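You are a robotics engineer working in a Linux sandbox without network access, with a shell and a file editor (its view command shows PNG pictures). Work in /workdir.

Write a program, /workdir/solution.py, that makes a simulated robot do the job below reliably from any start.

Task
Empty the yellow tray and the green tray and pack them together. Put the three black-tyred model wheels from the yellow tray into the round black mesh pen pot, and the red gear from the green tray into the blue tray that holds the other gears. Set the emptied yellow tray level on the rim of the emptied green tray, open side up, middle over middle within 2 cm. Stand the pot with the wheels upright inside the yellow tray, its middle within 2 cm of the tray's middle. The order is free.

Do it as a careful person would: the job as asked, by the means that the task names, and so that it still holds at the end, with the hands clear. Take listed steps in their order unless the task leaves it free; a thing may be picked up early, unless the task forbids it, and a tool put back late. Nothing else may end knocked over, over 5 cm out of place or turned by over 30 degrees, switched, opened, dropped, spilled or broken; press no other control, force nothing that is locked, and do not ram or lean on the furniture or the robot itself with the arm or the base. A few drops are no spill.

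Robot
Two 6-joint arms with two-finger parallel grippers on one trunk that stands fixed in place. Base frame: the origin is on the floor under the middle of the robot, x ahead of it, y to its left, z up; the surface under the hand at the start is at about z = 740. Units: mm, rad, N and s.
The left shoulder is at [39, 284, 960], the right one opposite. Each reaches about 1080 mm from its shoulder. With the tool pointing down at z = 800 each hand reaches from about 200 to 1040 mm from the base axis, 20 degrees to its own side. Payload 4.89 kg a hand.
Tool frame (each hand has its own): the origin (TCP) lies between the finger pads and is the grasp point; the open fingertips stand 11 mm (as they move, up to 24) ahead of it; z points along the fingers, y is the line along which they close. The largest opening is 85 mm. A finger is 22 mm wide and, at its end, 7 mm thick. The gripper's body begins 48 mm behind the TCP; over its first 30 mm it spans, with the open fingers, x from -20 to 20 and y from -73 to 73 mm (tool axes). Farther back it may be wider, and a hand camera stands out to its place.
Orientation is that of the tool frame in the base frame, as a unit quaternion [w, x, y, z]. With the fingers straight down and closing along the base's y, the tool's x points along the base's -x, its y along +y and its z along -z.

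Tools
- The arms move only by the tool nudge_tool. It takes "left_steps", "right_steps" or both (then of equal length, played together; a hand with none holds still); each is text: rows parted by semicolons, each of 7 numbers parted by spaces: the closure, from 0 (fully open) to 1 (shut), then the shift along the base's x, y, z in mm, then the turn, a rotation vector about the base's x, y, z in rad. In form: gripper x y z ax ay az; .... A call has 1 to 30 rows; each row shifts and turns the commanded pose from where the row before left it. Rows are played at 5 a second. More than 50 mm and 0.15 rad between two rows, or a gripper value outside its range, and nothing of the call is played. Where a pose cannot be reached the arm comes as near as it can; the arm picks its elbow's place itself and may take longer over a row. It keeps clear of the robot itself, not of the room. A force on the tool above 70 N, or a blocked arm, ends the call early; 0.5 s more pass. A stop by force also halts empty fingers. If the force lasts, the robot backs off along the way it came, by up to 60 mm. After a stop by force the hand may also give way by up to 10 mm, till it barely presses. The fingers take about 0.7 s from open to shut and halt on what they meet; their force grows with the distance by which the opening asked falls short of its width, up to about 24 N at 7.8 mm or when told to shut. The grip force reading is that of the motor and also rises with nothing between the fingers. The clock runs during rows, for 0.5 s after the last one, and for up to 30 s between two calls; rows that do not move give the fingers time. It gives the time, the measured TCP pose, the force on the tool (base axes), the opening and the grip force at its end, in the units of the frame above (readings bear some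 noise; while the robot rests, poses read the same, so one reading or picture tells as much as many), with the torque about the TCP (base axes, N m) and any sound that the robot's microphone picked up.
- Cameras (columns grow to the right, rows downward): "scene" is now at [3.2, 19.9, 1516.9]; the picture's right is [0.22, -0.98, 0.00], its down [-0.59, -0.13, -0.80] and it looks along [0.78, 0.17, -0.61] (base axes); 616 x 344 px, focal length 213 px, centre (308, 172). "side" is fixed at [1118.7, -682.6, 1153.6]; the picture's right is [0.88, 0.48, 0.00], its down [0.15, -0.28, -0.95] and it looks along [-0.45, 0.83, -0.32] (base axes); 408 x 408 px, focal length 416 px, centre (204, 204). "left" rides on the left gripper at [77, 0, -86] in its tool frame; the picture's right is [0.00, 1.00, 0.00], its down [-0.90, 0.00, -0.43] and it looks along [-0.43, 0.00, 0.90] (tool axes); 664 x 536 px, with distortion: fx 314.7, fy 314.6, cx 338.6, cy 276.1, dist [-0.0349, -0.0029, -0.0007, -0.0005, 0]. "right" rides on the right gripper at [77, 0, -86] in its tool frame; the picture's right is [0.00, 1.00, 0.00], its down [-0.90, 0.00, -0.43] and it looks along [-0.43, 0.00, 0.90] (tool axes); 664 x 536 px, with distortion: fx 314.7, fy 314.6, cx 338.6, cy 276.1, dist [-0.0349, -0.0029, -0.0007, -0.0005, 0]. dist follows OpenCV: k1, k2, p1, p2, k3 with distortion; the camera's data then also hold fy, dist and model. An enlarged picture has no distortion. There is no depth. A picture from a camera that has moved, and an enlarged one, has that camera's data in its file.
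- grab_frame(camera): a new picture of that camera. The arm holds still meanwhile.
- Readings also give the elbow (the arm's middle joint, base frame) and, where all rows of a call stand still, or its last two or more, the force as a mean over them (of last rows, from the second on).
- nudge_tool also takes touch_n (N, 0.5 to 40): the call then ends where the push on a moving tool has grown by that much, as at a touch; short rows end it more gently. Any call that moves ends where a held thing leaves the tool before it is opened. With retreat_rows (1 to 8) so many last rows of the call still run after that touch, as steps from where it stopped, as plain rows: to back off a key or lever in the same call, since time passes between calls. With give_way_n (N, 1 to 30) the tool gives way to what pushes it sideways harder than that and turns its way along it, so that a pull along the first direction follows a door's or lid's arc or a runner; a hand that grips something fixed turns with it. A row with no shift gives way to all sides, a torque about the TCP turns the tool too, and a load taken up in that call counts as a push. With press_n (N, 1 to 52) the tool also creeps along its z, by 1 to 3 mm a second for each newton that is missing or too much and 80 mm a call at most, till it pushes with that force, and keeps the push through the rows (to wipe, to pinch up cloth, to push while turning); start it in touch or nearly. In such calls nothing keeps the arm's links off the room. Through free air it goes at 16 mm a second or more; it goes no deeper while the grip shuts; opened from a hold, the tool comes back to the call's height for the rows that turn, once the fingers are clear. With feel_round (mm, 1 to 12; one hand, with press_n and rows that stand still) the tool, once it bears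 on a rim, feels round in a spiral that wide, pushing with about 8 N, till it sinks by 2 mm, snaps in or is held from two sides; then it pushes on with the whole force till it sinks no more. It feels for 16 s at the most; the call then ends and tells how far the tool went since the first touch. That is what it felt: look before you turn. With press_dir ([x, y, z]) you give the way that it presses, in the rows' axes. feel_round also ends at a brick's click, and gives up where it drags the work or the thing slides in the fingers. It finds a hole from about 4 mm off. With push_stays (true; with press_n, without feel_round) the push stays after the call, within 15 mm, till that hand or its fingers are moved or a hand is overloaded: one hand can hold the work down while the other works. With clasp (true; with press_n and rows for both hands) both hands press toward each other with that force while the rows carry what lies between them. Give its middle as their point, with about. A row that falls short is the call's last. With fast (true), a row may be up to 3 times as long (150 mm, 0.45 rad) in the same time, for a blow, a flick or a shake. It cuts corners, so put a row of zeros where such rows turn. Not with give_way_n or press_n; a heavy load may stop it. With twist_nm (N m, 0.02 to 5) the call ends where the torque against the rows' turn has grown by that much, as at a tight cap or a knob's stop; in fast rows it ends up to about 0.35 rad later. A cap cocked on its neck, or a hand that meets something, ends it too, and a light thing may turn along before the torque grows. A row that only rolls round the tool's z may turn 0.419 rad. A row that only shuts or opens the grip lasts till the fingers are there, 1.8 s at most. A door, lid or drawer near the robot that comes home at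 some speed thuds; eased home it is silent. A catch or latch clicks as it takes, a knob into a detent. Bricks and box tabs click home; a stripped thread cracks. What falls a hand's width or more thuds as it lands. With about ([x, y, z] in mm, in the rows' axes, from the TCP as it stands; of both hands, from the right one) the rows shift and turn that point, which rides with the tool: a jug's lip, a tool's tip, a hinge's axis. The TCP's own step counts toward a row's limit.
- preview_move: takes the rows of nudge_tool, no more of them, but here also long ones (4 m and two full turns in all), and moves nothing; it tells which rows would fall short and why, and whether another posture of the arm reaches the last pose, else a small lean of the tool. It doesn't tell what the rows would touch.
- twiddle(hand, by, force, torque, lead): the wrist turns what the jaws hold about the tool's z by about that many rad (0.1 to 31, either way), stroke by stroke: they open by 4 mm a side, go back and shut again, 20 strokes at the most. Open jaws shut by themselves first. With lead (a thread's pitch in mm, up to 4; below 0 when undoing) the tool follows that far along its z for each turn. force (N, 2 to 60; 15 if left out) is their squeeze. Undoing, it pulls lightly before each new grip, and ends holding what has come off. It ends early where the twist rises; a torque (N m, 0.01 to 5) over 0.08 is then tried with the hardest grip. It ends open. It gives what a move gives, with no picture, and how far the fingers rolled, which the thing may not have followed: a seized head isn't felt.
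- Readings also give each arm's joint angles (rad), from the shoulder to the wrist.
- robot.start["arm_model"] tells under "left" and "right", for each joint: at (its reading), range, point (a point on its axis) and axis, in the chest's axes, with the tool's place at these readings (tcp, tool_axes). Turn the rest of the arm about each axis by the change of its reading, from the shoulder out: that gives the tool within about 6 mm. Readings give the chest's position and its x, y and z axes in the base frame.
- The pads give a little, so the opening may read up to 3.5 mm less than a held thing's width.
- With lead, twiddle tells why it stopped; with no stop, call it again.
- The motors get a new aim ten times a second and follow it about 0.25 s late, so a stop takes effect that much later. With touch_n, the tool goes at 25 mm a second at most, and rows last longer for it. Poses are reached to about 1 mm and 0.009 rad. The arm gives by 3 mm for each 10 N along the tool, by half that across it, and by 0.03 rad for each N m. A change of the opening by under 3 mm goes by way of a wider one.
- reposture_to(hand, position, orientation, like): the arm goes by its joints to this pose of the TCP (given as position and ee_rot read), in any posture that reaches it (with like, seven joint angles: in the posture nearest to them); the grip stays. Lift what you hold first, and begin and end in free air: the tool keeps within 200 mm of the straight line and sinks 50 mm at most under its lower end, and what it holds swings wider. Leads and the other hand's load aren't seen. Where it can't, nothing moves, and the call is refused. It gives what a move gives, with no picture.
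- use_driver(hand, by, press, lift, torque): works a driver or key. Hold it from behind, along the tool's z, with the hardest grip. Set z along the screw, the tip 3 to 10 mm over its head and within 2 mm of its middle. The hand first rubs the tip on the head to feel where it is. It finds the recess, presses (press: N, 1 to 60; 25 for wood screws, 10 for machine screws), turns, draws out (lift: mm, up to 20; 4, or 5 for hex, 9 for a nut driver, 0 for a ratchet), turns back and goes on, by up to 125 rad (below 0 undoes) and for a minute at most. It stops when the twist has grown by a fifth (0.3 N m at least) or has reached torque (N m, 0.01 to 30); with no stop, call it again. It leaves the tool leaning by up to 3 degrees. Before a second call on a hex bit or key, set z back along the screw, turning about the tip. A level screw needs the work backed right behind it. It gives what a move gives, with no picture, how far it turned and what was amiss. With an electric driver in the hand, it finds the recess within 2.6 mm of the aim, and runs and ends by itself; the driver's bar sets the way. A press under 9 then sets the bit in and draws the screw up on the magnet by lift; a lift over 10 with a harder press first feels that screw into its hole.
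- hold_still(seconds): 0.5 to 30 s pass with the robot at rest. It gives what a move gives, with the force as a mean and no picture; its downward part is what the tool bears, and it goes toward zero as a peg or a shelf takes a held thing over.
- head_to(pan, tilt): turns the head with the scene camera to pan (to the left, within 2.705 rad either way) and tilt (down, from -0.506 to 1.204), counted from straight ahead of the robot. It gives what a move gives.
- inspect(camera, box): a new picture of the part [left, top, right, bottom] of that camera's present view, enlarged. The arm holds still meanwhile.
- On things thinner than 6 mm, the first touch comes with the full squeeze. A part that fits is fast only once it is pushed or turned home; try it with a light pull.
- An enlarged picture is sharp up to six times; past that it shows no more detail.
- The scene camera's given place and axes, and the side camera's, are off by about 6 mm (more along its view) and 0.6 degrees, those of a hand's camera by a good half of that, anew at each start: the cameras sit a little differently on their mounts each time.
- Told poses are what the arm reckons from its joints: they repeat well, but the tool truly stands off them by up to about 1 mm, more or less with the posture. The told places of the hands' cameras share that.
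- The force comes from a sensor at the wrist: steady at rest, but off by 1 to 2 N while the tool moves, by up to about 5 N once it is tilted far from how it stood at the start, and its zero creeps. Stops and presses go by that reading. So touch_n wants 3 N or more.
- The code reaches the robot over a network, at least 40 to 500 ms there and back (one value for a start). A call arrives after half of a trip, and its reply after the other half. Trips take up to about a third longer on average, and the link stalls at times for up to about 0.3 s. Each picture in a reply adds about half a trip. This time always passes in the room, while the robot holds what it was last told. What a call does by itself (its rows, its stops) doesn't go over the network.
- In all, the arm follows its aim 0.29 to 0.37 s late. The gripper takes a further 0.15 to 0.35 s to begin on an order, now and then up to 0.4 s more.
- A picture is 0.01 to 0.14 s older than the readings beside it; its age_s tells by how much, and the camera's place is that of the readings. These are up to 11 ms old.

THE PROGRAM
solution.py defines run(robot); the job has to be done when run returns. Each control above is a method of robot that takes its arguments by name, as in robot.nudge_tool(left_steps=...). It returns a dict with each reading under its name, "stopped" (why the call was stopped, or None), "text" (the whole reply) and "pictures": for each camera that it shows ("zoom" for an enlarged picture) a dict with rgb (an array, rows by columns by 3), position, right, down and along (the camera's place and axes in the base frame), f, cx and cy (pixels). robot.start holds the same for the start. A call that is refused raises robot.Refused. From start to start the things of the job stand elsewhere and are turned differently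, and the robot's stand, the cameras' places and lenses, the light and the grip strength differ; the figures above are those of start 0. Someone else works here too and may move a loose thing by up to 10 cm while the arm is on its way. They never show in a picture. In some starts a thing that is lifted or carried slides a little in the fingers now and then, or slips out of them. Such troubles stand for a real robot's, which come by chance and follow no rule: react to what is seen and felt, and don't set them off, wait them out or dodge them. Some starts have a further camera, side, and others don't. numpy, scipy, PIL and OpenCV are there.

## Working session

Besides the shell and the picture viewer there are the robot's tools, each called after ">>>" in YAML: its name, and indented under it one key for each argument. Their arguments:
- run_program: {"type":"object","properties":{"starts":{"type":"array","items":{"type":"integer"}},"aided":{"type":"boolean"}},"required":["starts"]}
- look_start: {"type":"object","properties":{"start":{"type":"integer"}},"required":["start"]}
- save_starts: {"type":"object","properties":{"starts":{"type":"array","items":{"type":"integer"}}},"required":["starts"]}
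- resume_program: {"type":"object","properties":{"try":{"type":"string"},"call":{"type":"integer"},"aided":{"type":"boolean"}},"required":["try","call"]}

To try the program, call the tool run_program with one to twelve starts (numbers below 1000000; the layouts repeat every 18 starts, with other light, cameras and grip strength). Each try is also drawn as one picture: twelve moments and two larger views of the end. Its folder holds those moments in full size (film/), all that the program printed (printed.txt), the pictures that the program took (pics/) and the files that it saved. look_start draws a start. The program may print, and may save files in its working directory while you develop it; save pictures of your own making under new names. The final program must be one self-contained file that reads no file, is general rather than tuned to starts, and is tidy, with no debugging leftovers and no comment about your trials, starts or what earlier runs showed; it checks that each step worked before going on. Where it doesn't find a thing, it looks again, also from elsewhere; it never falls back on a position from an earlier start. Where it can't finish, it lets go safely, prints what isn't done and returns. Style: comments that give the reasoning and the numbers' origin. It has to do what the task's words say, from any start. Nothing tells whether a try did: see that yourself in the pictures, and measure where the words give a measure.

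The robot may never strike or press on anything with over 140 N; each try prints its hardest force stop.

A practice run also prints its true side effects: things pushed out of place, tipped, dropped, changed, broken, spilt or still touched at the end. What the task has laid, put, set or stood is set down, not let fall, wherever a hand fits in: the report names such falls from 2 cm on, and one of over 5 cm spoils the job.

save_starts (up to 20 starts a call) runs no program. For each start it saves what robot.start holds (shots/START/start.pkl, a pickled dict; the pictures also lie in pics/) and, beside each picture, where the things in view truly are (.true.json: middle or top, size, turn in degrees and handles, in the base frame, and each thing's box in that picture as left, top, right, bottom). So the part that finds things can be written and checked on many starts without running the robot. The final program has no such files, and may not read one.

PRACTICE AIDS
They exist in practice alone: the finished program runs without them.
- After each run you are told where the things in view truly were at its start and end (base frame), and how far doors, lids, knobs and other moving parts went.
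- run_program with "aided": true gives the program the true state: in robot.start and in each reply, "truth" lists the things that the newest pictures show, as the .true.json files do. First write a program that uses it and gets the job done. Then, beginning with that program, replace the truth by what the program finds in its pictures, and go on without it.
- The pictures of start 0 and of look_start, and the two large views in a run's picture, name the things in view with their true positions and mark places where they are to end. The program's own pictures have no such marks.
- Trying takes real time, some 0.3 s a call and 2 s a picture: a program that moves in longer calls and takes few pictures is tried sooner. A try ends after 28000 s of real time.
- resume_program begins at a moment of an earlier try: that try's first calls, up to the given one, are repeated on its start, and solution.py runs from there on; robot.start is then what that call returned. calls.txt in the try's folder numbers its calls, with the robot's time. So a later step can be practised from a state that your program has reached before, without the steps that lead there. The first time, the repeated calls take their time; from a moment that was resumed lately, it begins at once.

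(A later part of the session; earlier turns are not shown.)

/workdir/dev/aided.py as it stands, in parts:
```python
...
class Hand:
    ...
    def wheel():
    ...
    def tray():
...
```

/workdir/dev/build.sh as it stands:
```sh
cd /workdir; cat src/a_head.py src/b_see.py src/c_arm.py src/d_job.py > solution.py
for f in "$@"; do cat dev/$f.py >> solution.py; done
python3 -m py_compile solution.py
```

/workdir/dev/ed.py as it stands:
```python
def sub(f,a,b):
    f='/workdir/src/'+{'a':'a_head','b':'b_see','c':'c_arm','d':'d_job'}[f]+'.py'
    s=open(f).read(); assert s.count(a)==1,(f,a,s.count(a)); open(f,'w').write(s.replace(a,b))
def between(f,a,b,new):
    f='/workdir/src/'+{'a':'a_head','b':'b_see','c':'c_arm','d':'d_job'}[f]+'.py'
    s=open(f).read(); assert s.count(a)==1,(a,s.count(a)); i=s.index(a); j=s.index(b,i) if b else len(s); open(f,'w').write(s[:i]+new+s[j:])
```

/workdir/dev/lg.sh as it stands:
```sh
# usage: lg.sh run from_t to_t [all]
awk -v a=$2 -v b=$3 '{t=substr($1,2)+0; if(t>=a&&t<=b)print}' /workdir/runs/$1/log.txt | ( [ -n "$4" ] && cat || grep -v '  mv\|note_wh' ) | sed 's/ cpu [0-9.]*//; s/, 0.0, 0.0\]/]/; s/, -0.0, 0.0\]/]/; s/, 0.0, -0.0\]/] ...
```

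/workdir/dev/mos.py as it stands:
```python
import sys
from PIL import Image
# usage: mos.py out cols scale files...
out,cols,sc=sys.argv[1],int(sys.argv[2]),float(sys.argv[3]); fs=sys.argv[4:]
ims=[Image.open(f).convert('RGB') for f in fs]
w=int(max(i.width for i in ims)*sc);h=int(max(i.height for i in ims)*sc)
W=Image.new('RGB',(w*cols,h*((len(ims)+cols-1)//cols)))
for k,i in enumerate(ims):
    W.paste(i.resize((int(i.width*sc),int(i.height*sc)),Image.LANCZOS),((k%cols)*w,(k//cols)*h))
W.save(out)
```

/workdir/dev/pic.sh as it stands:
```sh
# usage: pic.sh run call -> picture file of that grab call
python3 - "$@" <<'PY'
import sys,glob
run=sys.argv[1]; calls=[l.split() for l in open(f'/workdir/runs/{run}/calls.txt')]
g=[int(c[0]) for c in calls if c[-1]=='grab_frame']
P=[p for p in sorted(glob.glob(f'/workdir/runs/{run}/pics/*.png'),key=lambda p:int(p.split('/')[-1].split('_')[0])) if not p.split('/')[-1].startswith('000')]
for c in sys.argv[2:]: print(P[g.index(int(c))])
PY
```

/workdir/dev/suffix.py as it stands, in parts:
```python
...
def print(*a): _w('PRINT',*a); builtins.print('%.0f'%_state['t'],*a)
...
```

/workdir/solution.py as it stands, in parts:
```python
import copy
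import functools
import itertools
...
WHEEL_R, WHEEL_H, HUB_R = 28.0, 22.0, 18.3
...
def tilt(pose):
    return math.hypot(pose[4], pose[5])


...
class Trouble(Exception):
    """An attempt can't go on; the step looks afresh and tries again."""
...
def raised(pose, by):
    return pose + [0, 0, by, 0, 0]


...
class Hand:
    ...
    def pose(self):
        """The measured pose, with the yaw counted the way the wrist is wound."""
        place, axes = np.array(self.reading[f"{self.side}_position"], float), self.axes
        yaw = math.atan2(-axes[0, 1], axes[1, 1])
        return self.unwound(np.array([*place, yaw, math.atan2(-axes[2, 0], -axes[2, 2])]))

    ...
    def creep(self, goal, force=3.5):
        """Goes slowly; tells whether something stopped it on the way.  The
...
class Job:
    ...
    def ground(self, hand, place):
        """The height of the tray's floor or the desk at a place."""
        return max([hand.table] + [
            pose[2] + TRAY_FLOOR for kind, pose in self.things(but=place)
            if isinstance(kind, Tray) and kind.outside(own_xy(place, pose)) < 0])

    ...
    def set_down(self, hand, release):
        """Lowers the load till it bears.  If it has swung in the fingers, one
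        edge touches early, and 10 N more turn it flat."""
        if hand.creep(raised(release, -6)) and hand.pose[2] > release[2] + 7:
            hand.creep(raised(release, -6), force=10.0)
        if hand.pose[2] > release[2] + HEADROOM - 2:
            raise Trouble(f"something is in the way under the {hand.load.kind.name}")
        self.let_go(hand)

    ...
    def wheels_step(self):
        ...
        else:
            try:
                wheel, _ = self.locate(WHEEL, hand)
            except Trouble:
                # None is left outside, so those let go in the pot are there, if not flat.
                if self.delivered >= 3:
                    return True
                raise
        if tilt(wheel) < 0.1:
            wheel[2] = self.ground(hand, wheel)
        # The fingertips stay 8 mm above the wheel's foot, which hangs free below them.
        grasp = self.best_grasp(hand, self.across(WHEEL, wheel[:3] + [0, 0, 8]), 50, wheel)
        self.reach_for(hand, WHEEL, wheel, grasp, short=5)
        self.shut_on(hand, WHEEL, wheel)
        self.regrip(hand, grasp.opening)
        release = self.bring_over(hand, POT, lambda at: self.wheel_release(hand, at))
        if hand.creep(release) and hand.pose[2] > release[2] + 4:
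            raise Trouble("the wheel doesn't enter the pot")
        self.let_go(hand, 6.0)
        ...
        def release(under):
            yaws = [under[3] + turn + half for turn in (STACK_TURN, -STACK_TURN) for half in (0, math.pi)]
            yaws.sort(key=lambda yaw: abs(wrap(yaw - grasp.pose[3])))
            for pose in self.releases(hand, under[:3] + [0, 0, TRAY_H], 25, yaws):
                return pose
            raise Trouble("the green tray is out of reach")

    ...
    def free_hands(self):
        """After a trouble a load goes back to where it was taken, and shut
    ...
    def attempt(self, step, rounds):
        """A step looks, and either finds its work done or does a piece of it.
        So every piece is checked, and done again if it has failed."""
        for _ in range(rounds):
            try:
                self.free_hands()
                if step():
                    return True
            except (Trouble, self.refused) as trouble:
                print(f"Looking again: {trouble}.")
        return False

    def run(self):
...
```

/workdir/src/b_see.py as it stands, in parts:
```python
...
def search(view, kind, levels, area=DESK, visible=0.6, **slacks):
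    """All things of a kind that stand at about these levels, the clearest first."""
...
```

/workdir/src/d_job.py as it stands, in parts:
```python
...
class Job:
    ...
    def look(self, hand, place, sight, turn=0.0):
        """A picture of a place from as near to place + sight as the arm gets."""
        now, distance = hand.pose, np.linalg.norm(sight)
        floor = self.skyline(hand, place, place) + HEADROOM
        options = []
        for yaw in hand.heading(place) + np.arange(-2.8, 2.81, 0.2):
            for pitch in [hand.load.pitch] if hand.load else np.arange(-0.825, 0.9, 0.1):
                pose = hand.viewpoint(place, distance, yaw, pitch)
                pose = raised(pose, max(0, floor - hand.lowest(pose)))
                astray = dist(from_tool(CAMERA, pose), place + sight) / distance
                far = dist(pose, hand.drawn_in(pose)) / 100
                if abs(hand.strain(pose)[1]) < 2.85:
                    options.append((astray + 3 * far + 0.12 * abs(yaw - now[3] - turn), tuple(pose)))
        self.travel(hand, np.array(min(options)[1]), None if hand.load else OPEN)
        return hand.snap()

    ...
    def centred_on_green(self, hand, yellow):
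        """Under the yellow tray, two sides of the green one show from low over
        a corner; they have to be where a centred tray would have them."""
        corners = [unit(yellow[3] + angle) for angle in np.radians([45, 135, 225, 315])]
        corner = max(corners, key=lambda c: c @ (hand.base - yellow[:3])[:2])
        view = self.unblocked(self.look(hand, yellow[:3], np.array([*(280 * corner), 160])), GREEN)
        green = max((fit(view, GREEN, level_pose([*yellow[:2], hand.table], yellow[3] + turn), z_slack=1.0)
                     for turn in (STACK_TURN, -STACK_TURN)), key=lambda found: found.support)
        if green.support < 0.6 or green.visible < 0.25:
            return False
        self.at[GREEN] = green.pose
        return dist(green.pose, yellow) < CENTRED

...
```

```bash
cd /workdir && cat > /tmp/e.py <<'EOF'
exec(open('dev/ed.py').read())
sub('d','if green.support < 0.6 or green.visible < 0.25:','if green.support < 0.6 or green.clarity < 0.3 or green.visible < 0.25:')
sub('d','astray + 3 * far + 0.12 * abs','astray + 3 * far + 0.06 * abs')
EOF
python3 /tmp/e.py; printf 'wheel 42;wheel 55;wheel 62;red 75\nwheel 35;wheel 48;wheel 130;red 100\nwheel 45;wheel 28;wheel 90;red 130\nwheel 52;wheel 40;wheel 160;red 55\n' > dev/queue.txt; sh dev/build.sh suffix inject
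```

```text
(no output)
```

>>> run_program:
  starts: [2,5,7,12]
  aided: true

```text
start 2: the program ran to its end; ended at 591 s after 249 calls; force stops 0; side effects: none; picture: runs/019_start2/film.png
truly, at the start (base frame, mm): model wheel middle [716.0, 50.0, 755.0], turned -52.0 degrees; pen pot middle [700.0, -318.0, 789.0], turned -67.0 degrees; model wheel middle [664.0, -10.0, 755.0], turned -58.0 degrees; model wheel middle [716.0, -70.0, 755.0], turned -62.0 degrees; thirty-six-tooth gear middle [690.0, 250.0, 747.0], turned -90.0 degrees; gears tray top [948.0, -95.0, 743.0], turned 151.0 degrees; wheels tray middle [690.0, -10.0, 760.0], turned -90.0 degrees; spare gears tray middle [690.0, 250.0, 760.0], turned -90.0 degrees; wheels tray top [690.0, -10.0, 743.0], turned -90.0 degrees; nine-hole beam middle [860.0, -260.0, 745.0], turned -28.0 degrees; generator crank middle [963.0, -500.0, 823.0], turned to -0.0 degrees (shut 0.0, open 360.0); generator pinion middle [973.0, -535.0, 840.0], turned to 0.0 degrees (shut 0.0, open 360.0)
truly, at the end (base frame, mm): model wheel middle [702.0, -320.0, 755.0], turned 154.0 degrees; pen pot middle [700.0, -318.0, 789.0], turned -67.0 degrees; model wheel middle [676.0, -131.0, 751.0], turned -61.0 degrees; model wheel middle [683.0, -142.0, 773.0], turned -59.0 degrees; thirty-six-tooth gear middle [896.0, -84.0, 747.0], turned 20.0 degrees; gears tray top [948.0, -95.0, 743.0], turned 151.0 degrees; wheels tray middle [689.0, -8.0, 760.0], turned -90.0 degrees; spare gears tray middle [690.0, 250.0, 760.0], turned -90.0 degrees; wheels tray top [689.0, -8.0, 743.0], turned -90.0 degrees; main mouse middle [716.0, 624.0, 761.0], turned -48.0 degrees; programming lead plug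 middle [832.0, 669.0, 968.0], turned -90.0 degrees; hard mouse pad middle [687.0, 643.0, 741.0], turned -87.0 degrees
truly, parts that move: generator crank turns from 0 (shut) to 360 (open) degrees: -0 at the start, -0 to -0 on the way, -0 at the end; generator pinion turns from 0 (shut) to 360 (open) degrees: 0 at the start, 0 to 0 on the way, 0 at the end; top drawer slides from 0 (shut) to 380 (open) mm: 0 at the start, 0 to 0 on the way, 0 at the end
0 INJECT [['wheel', '52'], ['wheel', '40'], ['wheel', '160'], ['red', '55']]
105 Looking again: injected slip.
147 Looking again: injected slip.
181 Looking again: injected slip.
252 Looking again: a finger has met something at the wheel.
268 Looking again: the wheel is no longer where it was seen.
290 Looking again: a finger has met something at the wheel.
313 Looking again: a finger has met something at the wheel.
336 Looking again: a finger has met something at the wheel.
359 Looking again: a finger has met something at the wheel.
383 Looking again: a finger has met something at the wheel.
406 Looking again: a finger has met something at the wheel.
429 Looking again: a finger has met something at the wheel.
452 Looking again: a finger has met something at the wheel.
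499 Looking again: injected slip.
590 Not done: not all three wheels are in the pot; the yellow tray is not level and centred on the green one; the pot is not upright and centred in the yellow tray.

start 5: the program ran to its end; ended at 755 s after 373 calls; force stops 0; side effects: none; picture: runs/019_start5/film.png
truly, at the start (base frame, mm): model wheel middle [716.0, 100.0, 755.0], turned -52.0 degrees; pen pot middle [695.0, -261.0, 789.0], turned -56.0 degrees; model wheel middle [664.0, 40.0, 755.0], turned -58.0 degrees; model wheel middle [716.0, -20.0, 755.0], turned -62.0 degrees; thirty-six-tooth gear middle [690.0, 300.0, 747.0], turned -90.0 degrees; gears tray top [943.0, -12.0, 743.0], turned -8.0 degrees; wheels tray middle [690.0, 40.0, 760.0], turned -90.0 degrees; spare gears tray middle [690.0, 300.0, 760.0], turned -90.0 degrees; wheels tray top [690.0, 40.0, 743.0], turned -90.0 degrees; nine-hole beam middle [860.0, -210.0, 745.0], turned -28.0 degrees
truly, at the end (base frame, mm): model wheel middle [716.0, 100.0, 755.0], turned -52.0 degrees; pen pot middle [695.0, -261.0, 789.0], turned -56.0 degrees; model wheel middle [644.0, -84.0, 751.0], turned -60.0 degrees; model wheel middle [698.0, -233.0, 849.0], turned -60.0 degrees; thirty-six-tooth gear middle [991.0, -6.0, 750.0], turned -122.0 degrees; gears tray top [943.0, -12.0, 743.0], turned -8.0 degrees; wheels tray middle [691.0, 40.0, 760.0], turned -90.0 degrees; spare gears tray middle [690.0, 300.0, 760.0], turned -90.0 degrees; wheels tray top [691.0, 40.0, 743.0], turned -90.0 degrees
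truly, parts that move: generator crank turns from 0 (shut) to 360 (open) degrees: -0 at the start, -0 to -0 on the way, -0 at the end; generator pinion turns from 0 (shut) to 360 (open) degrees: 0 at the start, 0 to 0 on the way, 0 at the end; top drawer slides from 0 (shut) to 380 (open) mm: 0 at the start, 0 to 0 on the way, 0 at the end
0 INJECT [['wheel', '45'], ['wheel', '28'], ['wheel', '90'], ['red', '130']]
89 Looking again: injected slip.
118 Looking again: injected slip.
167 Looking again: the pot can't be found.
214 Looking again: the pot can't be found.
260 Looking again: the pot can't be found.
307 Looking again: the pot can't be found.
354 Looking again: the pot can't be found.
401 Looking again: the pot can't be found.
447 Looking again: the pot can't be found.
494 Looking again: the pot can't be found.
540 Looking again: the pot can't be found.
587 Looking again: the pot can't be found.
634 Looking again: the pot can't be found.
681 Looking again: the pot can't be found.
755 Not done: not all three wheels are in the pot; the yellow tray is not level and centred on the green one; the pot is not upright and centred in the yellow tray.

start 7: the program ran to its end; ended at 454 s after 208 calls; force stops 0; side effects: stray beam was pushed out of place; stray gear was dropped, not set down; thirty-six-tooth gear was let fall 6 cm into its place; picture: runs/019_start7/film.png
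truly, at the start (base frame, mm): model wheel middle [716.0, 50.0, 755.0], turned -52.0 degrees; pen pot middle [715.0, -339.0, 789.0], turned -139.0 degrees; model wheel middle [664.0, -10.0, 755.0], turned -58.0 degrees; model wheel middle [716.0, -70.0, 755.0], turned -62.0 degrees; thirty-six-tooth gear middle [690.0, 250.0, 747.0], turned -90.0 degrees; gears tray top [885.0, 114.0, 743.0], turned -6.0 degrees; wheels tray middle [690.0, -10.0, 760.0], turned -90.0 degrees; spare gears tray middle [690.0, 250.0, 760.0], turned -90.0 degrees; wheels tray top [690.0, -10.0, 743.0], turned -90.0 degrees; twenty-tooth gear middle [829.0, 150.0, 747.0], turned -27.0 degrees; forty-tooth gear middle [823.0, 90.0, 747.0], turned -42.0 degrees; nine-hole beam middle [860.0, -260.0, 745.0], turned -28.0 degrees
truly, at the end (base frame, mm): model wheel middle [694.0, 255.0, 843.0], turned 138.0 degrees; pen pot middle [691.0, 249.0, 833.0], turned -140.0 degrees; model wheel middle [690.0, 246.0, 799.0], turned 9.0 degrees; model wheel middle [685.0, 244.0, 821.0], turned 59.0 degrees; thirty-six-tooth gear middle [862.0, 152.0, 753.0], turned 174.0 degrees; gears tray top [885.0, 114.0, 743.0], turned -6.0 degrees; wheels tray middle [690.0, 250.0, 800.0], turned -105.0 degrees; spare gears tray middle [690.0, 250.0, 760.0], turned -90.0 degrees; wheels tray top [690.0, 250.0, 783.0], turned -105.0 degrees; main mouse middle [716.0, 624.0, 761.0], turned -48.0 degrees; hard mouse pad middle [687.0, 643.0, 741.0], turned -87.0 degrees
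truly, parts that move: generator crank turns from 0 (shut) to 360 (open) degrees: -0 at the start, -0 to -0 on the way, -0 at the end; generator pinion turns from 0 (shut) to 360 (open) degrees: 0 at the start, 0 to 0 on the way, 0 at the end; kitchen scale tare button slides from 0 (shut) to 2 (open) mm: -0 at the start, -0 to -0 on the way, -0 at the end; top drawer slides from 0 (shut) to 380 (open) mm: 0 at the start, 0 to 0 on the way, 0 at the end; charger lid turns from 0 (shut) to 110 (open) degrees: -0 at the start, -0 to -0 on the way, -0 at the end; middle drawer slides from 0 (shut) to 380 (open) mm: 0 at the start, 0 to 0 on the way, 0 at the end; main mouse second button slides from 0 (shut) to 1 (open) mm: -0 at the start, -0 to -0 on the way, -0 at the end; main mouse wheel turns from 0 (shut) to 360 (open) degrees: -0 at the start, -0 to -0 on the way, -0 at the end
0 INJECT [['wheel', '42'], ['wheel', '55'], ['wheel', '62'], ['red', '75']]
91 Looking again: injected slip.
121 Looking again: injected slip.
153 Looking again: injected slip.
336 Looking again: injected slip.
454 Done.

start 12: the program ran to its end; ended at 742 s after 314 calls; force stops 0; side effects: none; picture: runs/019_start12/film.png
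truly, at the start (base frame, mm): model wheel middle [766.0, 100.0, 755.0], turned -52.0 degrees; pen pot middle [691.0, -308.0, 789.0], turned -124.0 degrees; model wheel middle [714.0, 40.0, 755.0], turned -58.0 degrees; model wheel middle [766.0, -20.0, 755.0], turned -62.0 degrees; thirty-six-tooth gear middle [740.0, 300.0, 747.0], turned -90.0 degrees; gears tray top [932.0, 115.0, 743.0], turned 22.0 degrees; wheels tray middle [740.0, 40.0, 760.0], turned -90.0 degrees; spare gears tray middle [740.0, 300.0, 760.0], turned -90.0 degrees; wheels tray top [740.0, 40.0, 743.0], turned -90.0 degrees; twenty-tooth gear middle [866.0, 120.0, 747.0], turned 1.0 degrees
truly, at the end (base frame, mm): model wheel middle [688.0, -313.0, 755.0], turned -40.0 degrees; pen pot middle [689.0, -314.0, 789.0], turned -123.0 degrees; model wheel middle [708.0, -259.0, 768.0], turned 4.0 degrees; model wheel middle [695.0, -309.0, 777.0], turned 29.0 degrees; thirty-six-tooth gear middle [969.0, 149.0, 747.0], turned -99.0 degrees; gears tray top [932.0, 115.0, 743.0], turned 22.0 degrees; wheels tray middle [740.0, 38.0, 760.0], turned -90.0 degrees; spare gears tray middle [740.0, 300.0, 760.0], turned -90.0 degrees; wheels tray top [740.0, 38.0, 743.0], turned -90.0 degrees
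truly, parts that move: generator crank turns from 0 (shut) to 360 (open) degrees: -0 at the start, -0 to -0 on the way, -0 at the end; generator pinion turns from 0 (shut) to 360 (open) degrees: 0 at the start, 0 to 0 on the way, 0 at the end; top drawer slides from 0 (shut) to 380 (open) mm: 0 at the start, 0 to 0 on the way, 0 at the end; kitchen scale tare button slides from 0 (shut) to 2 (open) mm: -0 at the start, -0 to -0 on the way, -0 at the end; middle drawer slides from 0 (shut) to 380 (open) mm: 0 at the start, 0 to 0 on the way, 0 at the end; charger lid turns from 0 (shut) to 110 (open) degrees: -0 at the start, -0 to -0 on the way, -0 at the end
0 INJECT [['wheel', '35'], ['wheel', '48'], ['wheel', '130'], ['red', '100']]
102 Looking again: injected slip.
134 Looking again: injected slip.
168 Looking again: injected slip.
297 Looking again: the wheel can't be found.
340 Looking again: the wheel can't be found.
383 Looking again: the wheel can't be found.
425 Looking again: the wheel can't be found.
468 Looking again: the wheel can't be found.
510 Looking again: the wheel can't be found.
552 Looking again: the wheel can't be found.
595 Looking again: the wheel can't be found.
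638 Looking again: the wheel can't be found.
676 Looking again: injected slip.
742 Not done: not all three wheels are in the pot; the yellow tray is not level and centred on the green one; the pot is not upright and centred in the yellow tray.
```

```bash
cd /workdir && W=250 sh dev/lg.sh 019_start2 228 275 all | cut -c1-220; grep -h "best_grasp\|note_wheels" runs/019_start2/log.txt | sed -n 14,26p | cut -c1-200; python3 dev/mos.py dev/m.png 2 1 $(sh dev/pic.sh 019_start2 $(grep "close_look ('right', 'yellow" runs/019_start2/log.txt | sed -n 7p | sed 's/.*#\([0-9]*\)\].*/\1/')) $(sh dev/pic.sh 019_start5 $(grep "close_look ('right', 'pot', None" runs/019_start5/log.txt | sed -n 1p | sed 's/.*#\([0-9]*\)\].*/\1/'))  $(sh dev/pic.sh 019_start12 $(grep "close_look ('right', 'pot'" runs/019_start12/log.txt | tail -1 | sed 's/.*#\([0-9]*\)\].*/\1/'))
```

```text
[228 #93]   mv right 1  [699.9, -319.0, 861.8] F [0.4, -0.2, -0.2] w 68.3 
[228 #93]   TRUE [('model ', (702.0, -320.0, 755.0), 0, 180)]
[230 #94]   mv right 3  [699.5, -319.0, 916.2] F [0.8, -0.6, -1.2] w 68.3 
[232 #95]   mv right 5  [753.2, -310.1, 951.1] F [0.2, 0.2, -0.5] w 85.1 
[232 #96] close_look ('right', 'pot', [698.85, -318.72, 739.2, -0.0])
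[232 #96] wheels_in 1
[236 #97]   mv right 10  [741.8, 1.5, 968.0] F [0.5, 0.5, -1.3] w 85.1 
[236 #98] close_look ('right', 'yellow tray', [687.79, -9.08, 739.2, 1.56])
[236 #98] note_wheels [[679.5, -140.28, 756.93]]
[240 #99]   mv right 7  [733.4, -127.8, 892.9] F [1.0, 0.2, -0.8] w 85.1 
[240 #100] note_wheels [[681.47, -142.67, 756.37]]
[240 #100] close_look ('right', 'wheel', [681.47, -142.67, 756.37, -0.0])
[240 #100] best_grasp ([681.47, -142.67, 767.01, 1.26, -0.0], 68.0, 5.79)
[245 #101]   mv right 12  [681.4, -143.4, 820.3] F [0.5, 0.0, -0.7] w 68.3 
[245 #102]   still? wheel [3.38, 3.56, -0.09, 0.0] 0.6 1.0 clar 0.7
[250 #103]   mv right 19 touch [681.3, -143.3, 778.5] F [0.8, -0.2, -0.2] w 68.3 stopped in row 16 (right hand): TOUCH; the commanded pose now lies on the row's line, as far along as the tool
[252 #104]   mv right 5 touch [681.5, -143.3, 778.6] F [-0.1, -0.1, 0.3] w 68.3 stopped in row 3 (right hand): TOUCH; the commanded pose now lies on the row's line, as far along as the tool 
[252 #104] PRINT Looking again: a finger has met something at the wheel.
[254 #105]   mv right 9  [710.7, -264.6, 950.8] F [0.7, -0.2, -0.8] w 68.3 
[256 #106]   mv right 1  [710.7, -264.6, 950.9] F [0.6, -0.3, -0.9] w 85.1 
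[256 #107] close_look ('right', 'pot', [698.73, -318.8, 739.2, 0.0])
[256 #107] wheels_in 1
[260 #108]   mv right 10  [697.2, 45.6, 968.4] F [1.2, -0.6, -1.2] w 85.1 
[260 #109] close_look ('right', 'yellow tray', [688.01, -9.31, 739.2, 1.56])
[260 #109] note_wheels [[681.47, -142.67, 739.2]]
[265 #110]   mv right 7  [690.2, -87.8, 875.6] F [0.1, -0.5, -1.3] w 85.1 
[265 #111] note_wheels [[681.17, -142.92, 757.36]]
[265 #111] close_look ('right', 'wheel', [681.17, -142.92, 757.36, 0.0])
[265 #111] best_grasp ([681.17, -142.92, 767.01, 1.26, -0.0], 68.0, 11.79)
[268 #112]   mv right 6  [680.5, -143.3, 820.1] F [-0.3, 0.2, -1.2] w 68.3 
[268 #113]   still? wheel [4.08, 3.81, -0.03, 0.0] 0.61 1.0 clar 0.68
[268 #113] PRINT Looking again: the wheel is no longer where it was seen.
[272 #114]   mv right 8  [711.4, -264.8, 951.4] F [0.8, -0.2, -1.1] w 85.1 
[272 #115] close_look ('right', 'pot', [698.76, -318.7, 739.2, 0.0])
[272 #115] wheels_in 1
[260 #109] note_wheels [[681.47, -142.67, 739.2]] cpu 0.0
[265 #111] note_wheels [[681.17, -142.92, 757.36]] cpu 0.0
[265 #111] best_grasp ([681.17, -142.92, 767.01, 1.26, -0.0], 68.0, 11.79) cpu 0.1
[276 #117] note_wheels [[681.17, -142.92, 739.2]] cpu 0.0
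[280 #119] note_wheels [[681.19, -142.8, 757.42]] cpu 0.0
[280 #119] best_grasp ([681.19, -142.8, 767.01, 1.26, -0.0], 68.0, 11.79) cpu 0.1
[299 #128] note_wheels [[681.19, -142.8, 739.2]] cpu 0.0
[303 #130] note_wheels [[681.26, -142.82, 757.5]] cpu 0.0
[303 #130] best_grasp ([681.26, -142.82, 767.01, 1.26, -0.0], 68.0, 17.79) cpu 0.1
[322 #139] note_wheels [[681.26, -142.82, 739.2]] cpu 0.0
[326 #141] note_wheels [[681.46, -142.55, 757.45]] cpu 0.0
[326 #141] best_grasp ([681.46, -142.55, 767.01, 1.26, -0.0], 68.0, 23.79) cpu 0.1
[345 #150] note_wheels [[681.46, -142.55, 739.2]] cpu 0.0
```

View /workdir/dev/m.png

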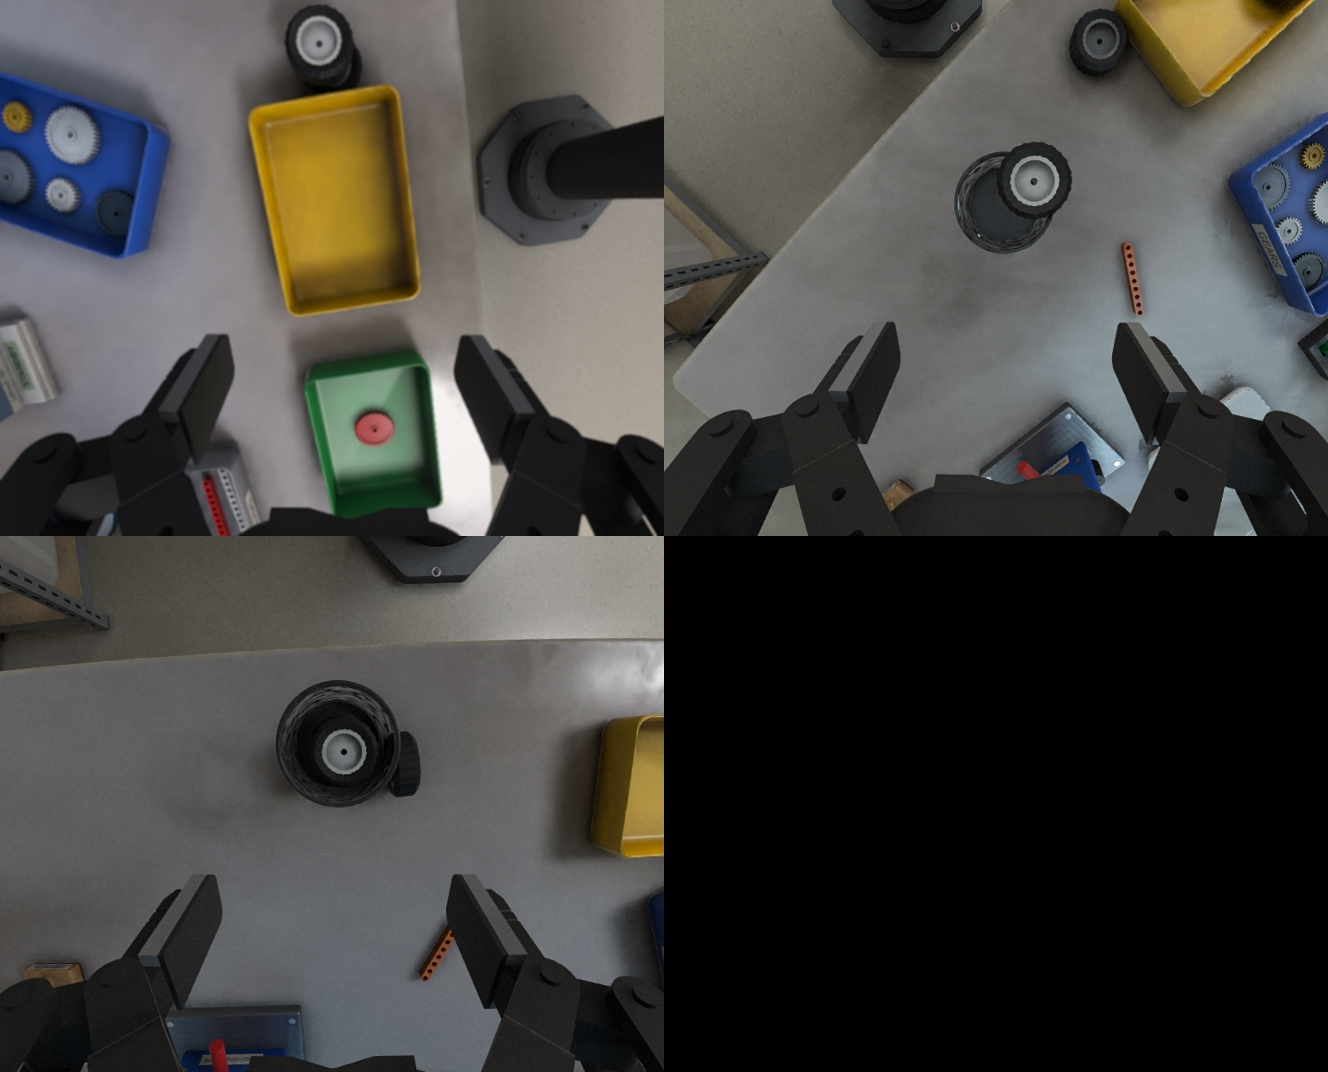

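```bash
cd /workdir && cat > /tmp/s.py <<'EOF'
import re,glob
for f in sorted(glob.glob('/workdir/runs/01[6-9]*/log.txt')):
    true={}; out=[]; L=open(f).read().split('\n')
    for i,l in enumerate(L):
        m=re.search(r"TRUE (\[.*\])",l)
        if m: true.update({t[0]:t for t in eval(m[1])})
        m=re.search(r"mv (\w+) (\d+) (\w*) ?(\[.*?\]) F (\[.*?\]) w (\S+)",l)
        if m: p=eval(m[4]); w=float(m[6])
        m=re.search(r"still\? (\w+)",l)
        if m and ((m[1]=='yellow' and w>70) or m[1]=='green'):
            t=true['pen po' if m[1]=='yellow' else 'wheels']
            nxt=[x for x in L[i:i+14] if ' mv ' in x]; k=next((j for j,x in enumerate(nxt) if re.search(r'mv \w+ 1 ',x)),None)
            out.append('%s dz %.0f tilt %d w %.1f %s'%('pot' if m[1]=='yellow' else 'tray',p[2]-t[1][2],t[3],w,'touch' if k and 'TOUCH' in nxt[k-1] else 'NOTOUCH'))
    print(f.split('/')[-2],' | '.join(out))
EOF
python3 /tmp/s.py; grep -h "pot\b" runs/017_start107/calls.txt | head -3; sed -n 130,134p runs/017_start107/calls.txt | cut -c1-200
```

```text
016_start0 tray dz 18 tilt 0 w 2.9 touch | pot dz 31 tilt 0 w 78.1 touch
016_start1 tray dz 18 tilt 0 w 2.8 touch | tray dz 18 tilt 0 w 2.8 touch | pot dz 33 tilt 1 w 78.8 touch
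016_start17 tray dz 28 tilt 0 w 2.9 touch | pot dz 38 tilt 3 w 77.2 touch
016_start8 tray dz 15 tilt 0 w 2.8 touch | pot dz 31 tilt 0 w 78.4 touch
017_start100 tray dz 17 tilt 0 w 2.9 touch | pot dz 31 tilt 0 w 80.1 touch
017_start101 tray dz 16 tilt 0 w 2.7 touch | pot dz 32 tilt 0 w 79.7 touch
017_start102 tray dz 18 tilt 0 w 2.8 touch | pot dz 32 tilt 0 w 79.0 touch
017_start103 tray dz 18 tilt 0 w 3.0 touch | pot dz 31 tilt 0 w 77.3 touch
017_start104 tray dz 17 tilt 0 w 2.7 touch | pot dz 31 tilt 0 w 79.2 touch | pot dz 31 tilt 0 w 79.2 touch
017_start105 tray dz 17 tilt 1 w 2.7 touch | pot dz 32 tilt 0 w 79.6 touch
017_start106 tray dz 16 tilt 0 w 2.7 touch | pot dz 37 tilt 1 w 77.2 touch | pot dz 36 tilt 1 w 77.2 touch
017_start107 tray dz 16 tilt 0 w 2.7 touch | pot dz 37 tilt 2 w 77.2 touch
018_start0 tray dz 17 tilt 0 w 2.9 touch | pot dz 33 tilt 0 w 78.5 touch
018_start16 tray dz 17 tilt 0 w 2.8 touch | pot dz 32 tilt 0 w 78.8 touch
018_start4 tray dz 12 tilt 13 w 2.8 NOTOUCH | pot dz 31 tilt 1 w 78.4 touch
018_start9 tray dz 49 tilt 18 w 2.9 NOTOUCH | tray dz 39 tilt 8 w 3.2 NOTOUCH | tray dz 42 tilt 7 w 3.2 NOTOUCH | pot dz 32 tilt 1 w 77.1 touch | tray dz 17 tilt 0 w 2.9 NOTOUCH | tray dz 17 tilt 0 w 2.9 touch | pot dz 31 tilt 0 w 80.0 touch
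019_start12 
019_start2 
019_start5 
019_start7 tray dz 18 tilt 0 w 2.8 touch | pot dz 32 tilt 0 w 77.3 touch
130 288.8 s nudge_tool
131 291.6 s nudge_tool
132 293.7 s nudge_tool
133 297.0 s nudge_tool
134 298.4 s nudge_tool
```

```bash
cd /workdir && cat > /tmp/e.py <<'EOF'
exec(open('dev/ed.py').read())
sub('d','''        if hand.creep(raised(release, -6)) and hand.pose[2] > release[2] + 7:
            hand.creep(raised(release, -6), force=10.0)
''','''        if not hand.creep(raised(release, -6)):
            raise Trouble(f"nothing bears the {hand.load.kind.name} where it should stand")
        if hand.pose[2] > release[2] + 7:
            hand.creep(raised(release, -6), force=10.0)
''')
sub('d','''        if tilt(wheel) < 0.1:
            wheel[2] = self.ground(hand, wheel)
''','''        # The ground gives its height best, unless it leans or lies on another.
        if tilt(wheel) < 0.1 and wheel[2] < self.ground(hand, wheel) + WHEEL_H / 2:
            wheel[2] = self.ground(hand, wheel)
''')
sub('d','''        So every piece is checked, and done again if it has failed."""
        for _ in range(rounds):
            try:
                self.free_hands()
                if step():
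                    return True
            except (Trouble, self.refused) as trouble:
                print(f"Looking again: {trouble}.")
        return False
''','''        So every piece is checked, and done again if it has failed, until the
        same trouble has come five times running."""
        troubles = []
        for _ in range(rounds):
            try:
                self.free_hands()
                if step():
                    return True
                troubles.clear()
            except (Trouble, self.refused) as trouble:
                print(f"Setback: {trouble}.")
                troubles.append(str(trouble))
                if troubles[-5:] == 5 * troubles[-1:]:
                    break
        return False
''')
sub('a','import copy\n','''"""Empties the yellow and the green tray and packs them together.

The wheels go into the pen pot, the red gear into the blue tray, the yellow
tray onto the rim of the green one, and the pot into the yellow tray.

All things are found with the hand cameras, by fitting their known outlines to
a picture taken from close above.  Since things may be moved or may slip from
the fingers, no step trusts an earlier one: it looks, does one piece of work if
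any is left, and looks again, until it sees that its part of the job is done.
One arm works at a time, and whatever may touch is lowered slowly, by feel.

Lengths are in mm, angles in rad and forces in N; places are in the base frame.
"""

import copy
''')
EOF
python3 /tmp/e.py; sh dev/build.sh; awk '{ if (length($0)>100) print FILENAME": "FNR": "length($0) }' solution.py | wc -l; awk '{ if (length($0)>110) print FNR": "length($0) }' solution.py; python3 -m pyflakes solution.py 2>&1 | head
```

```text
23
1213: 112
python3.13: No module named pyflakes
```

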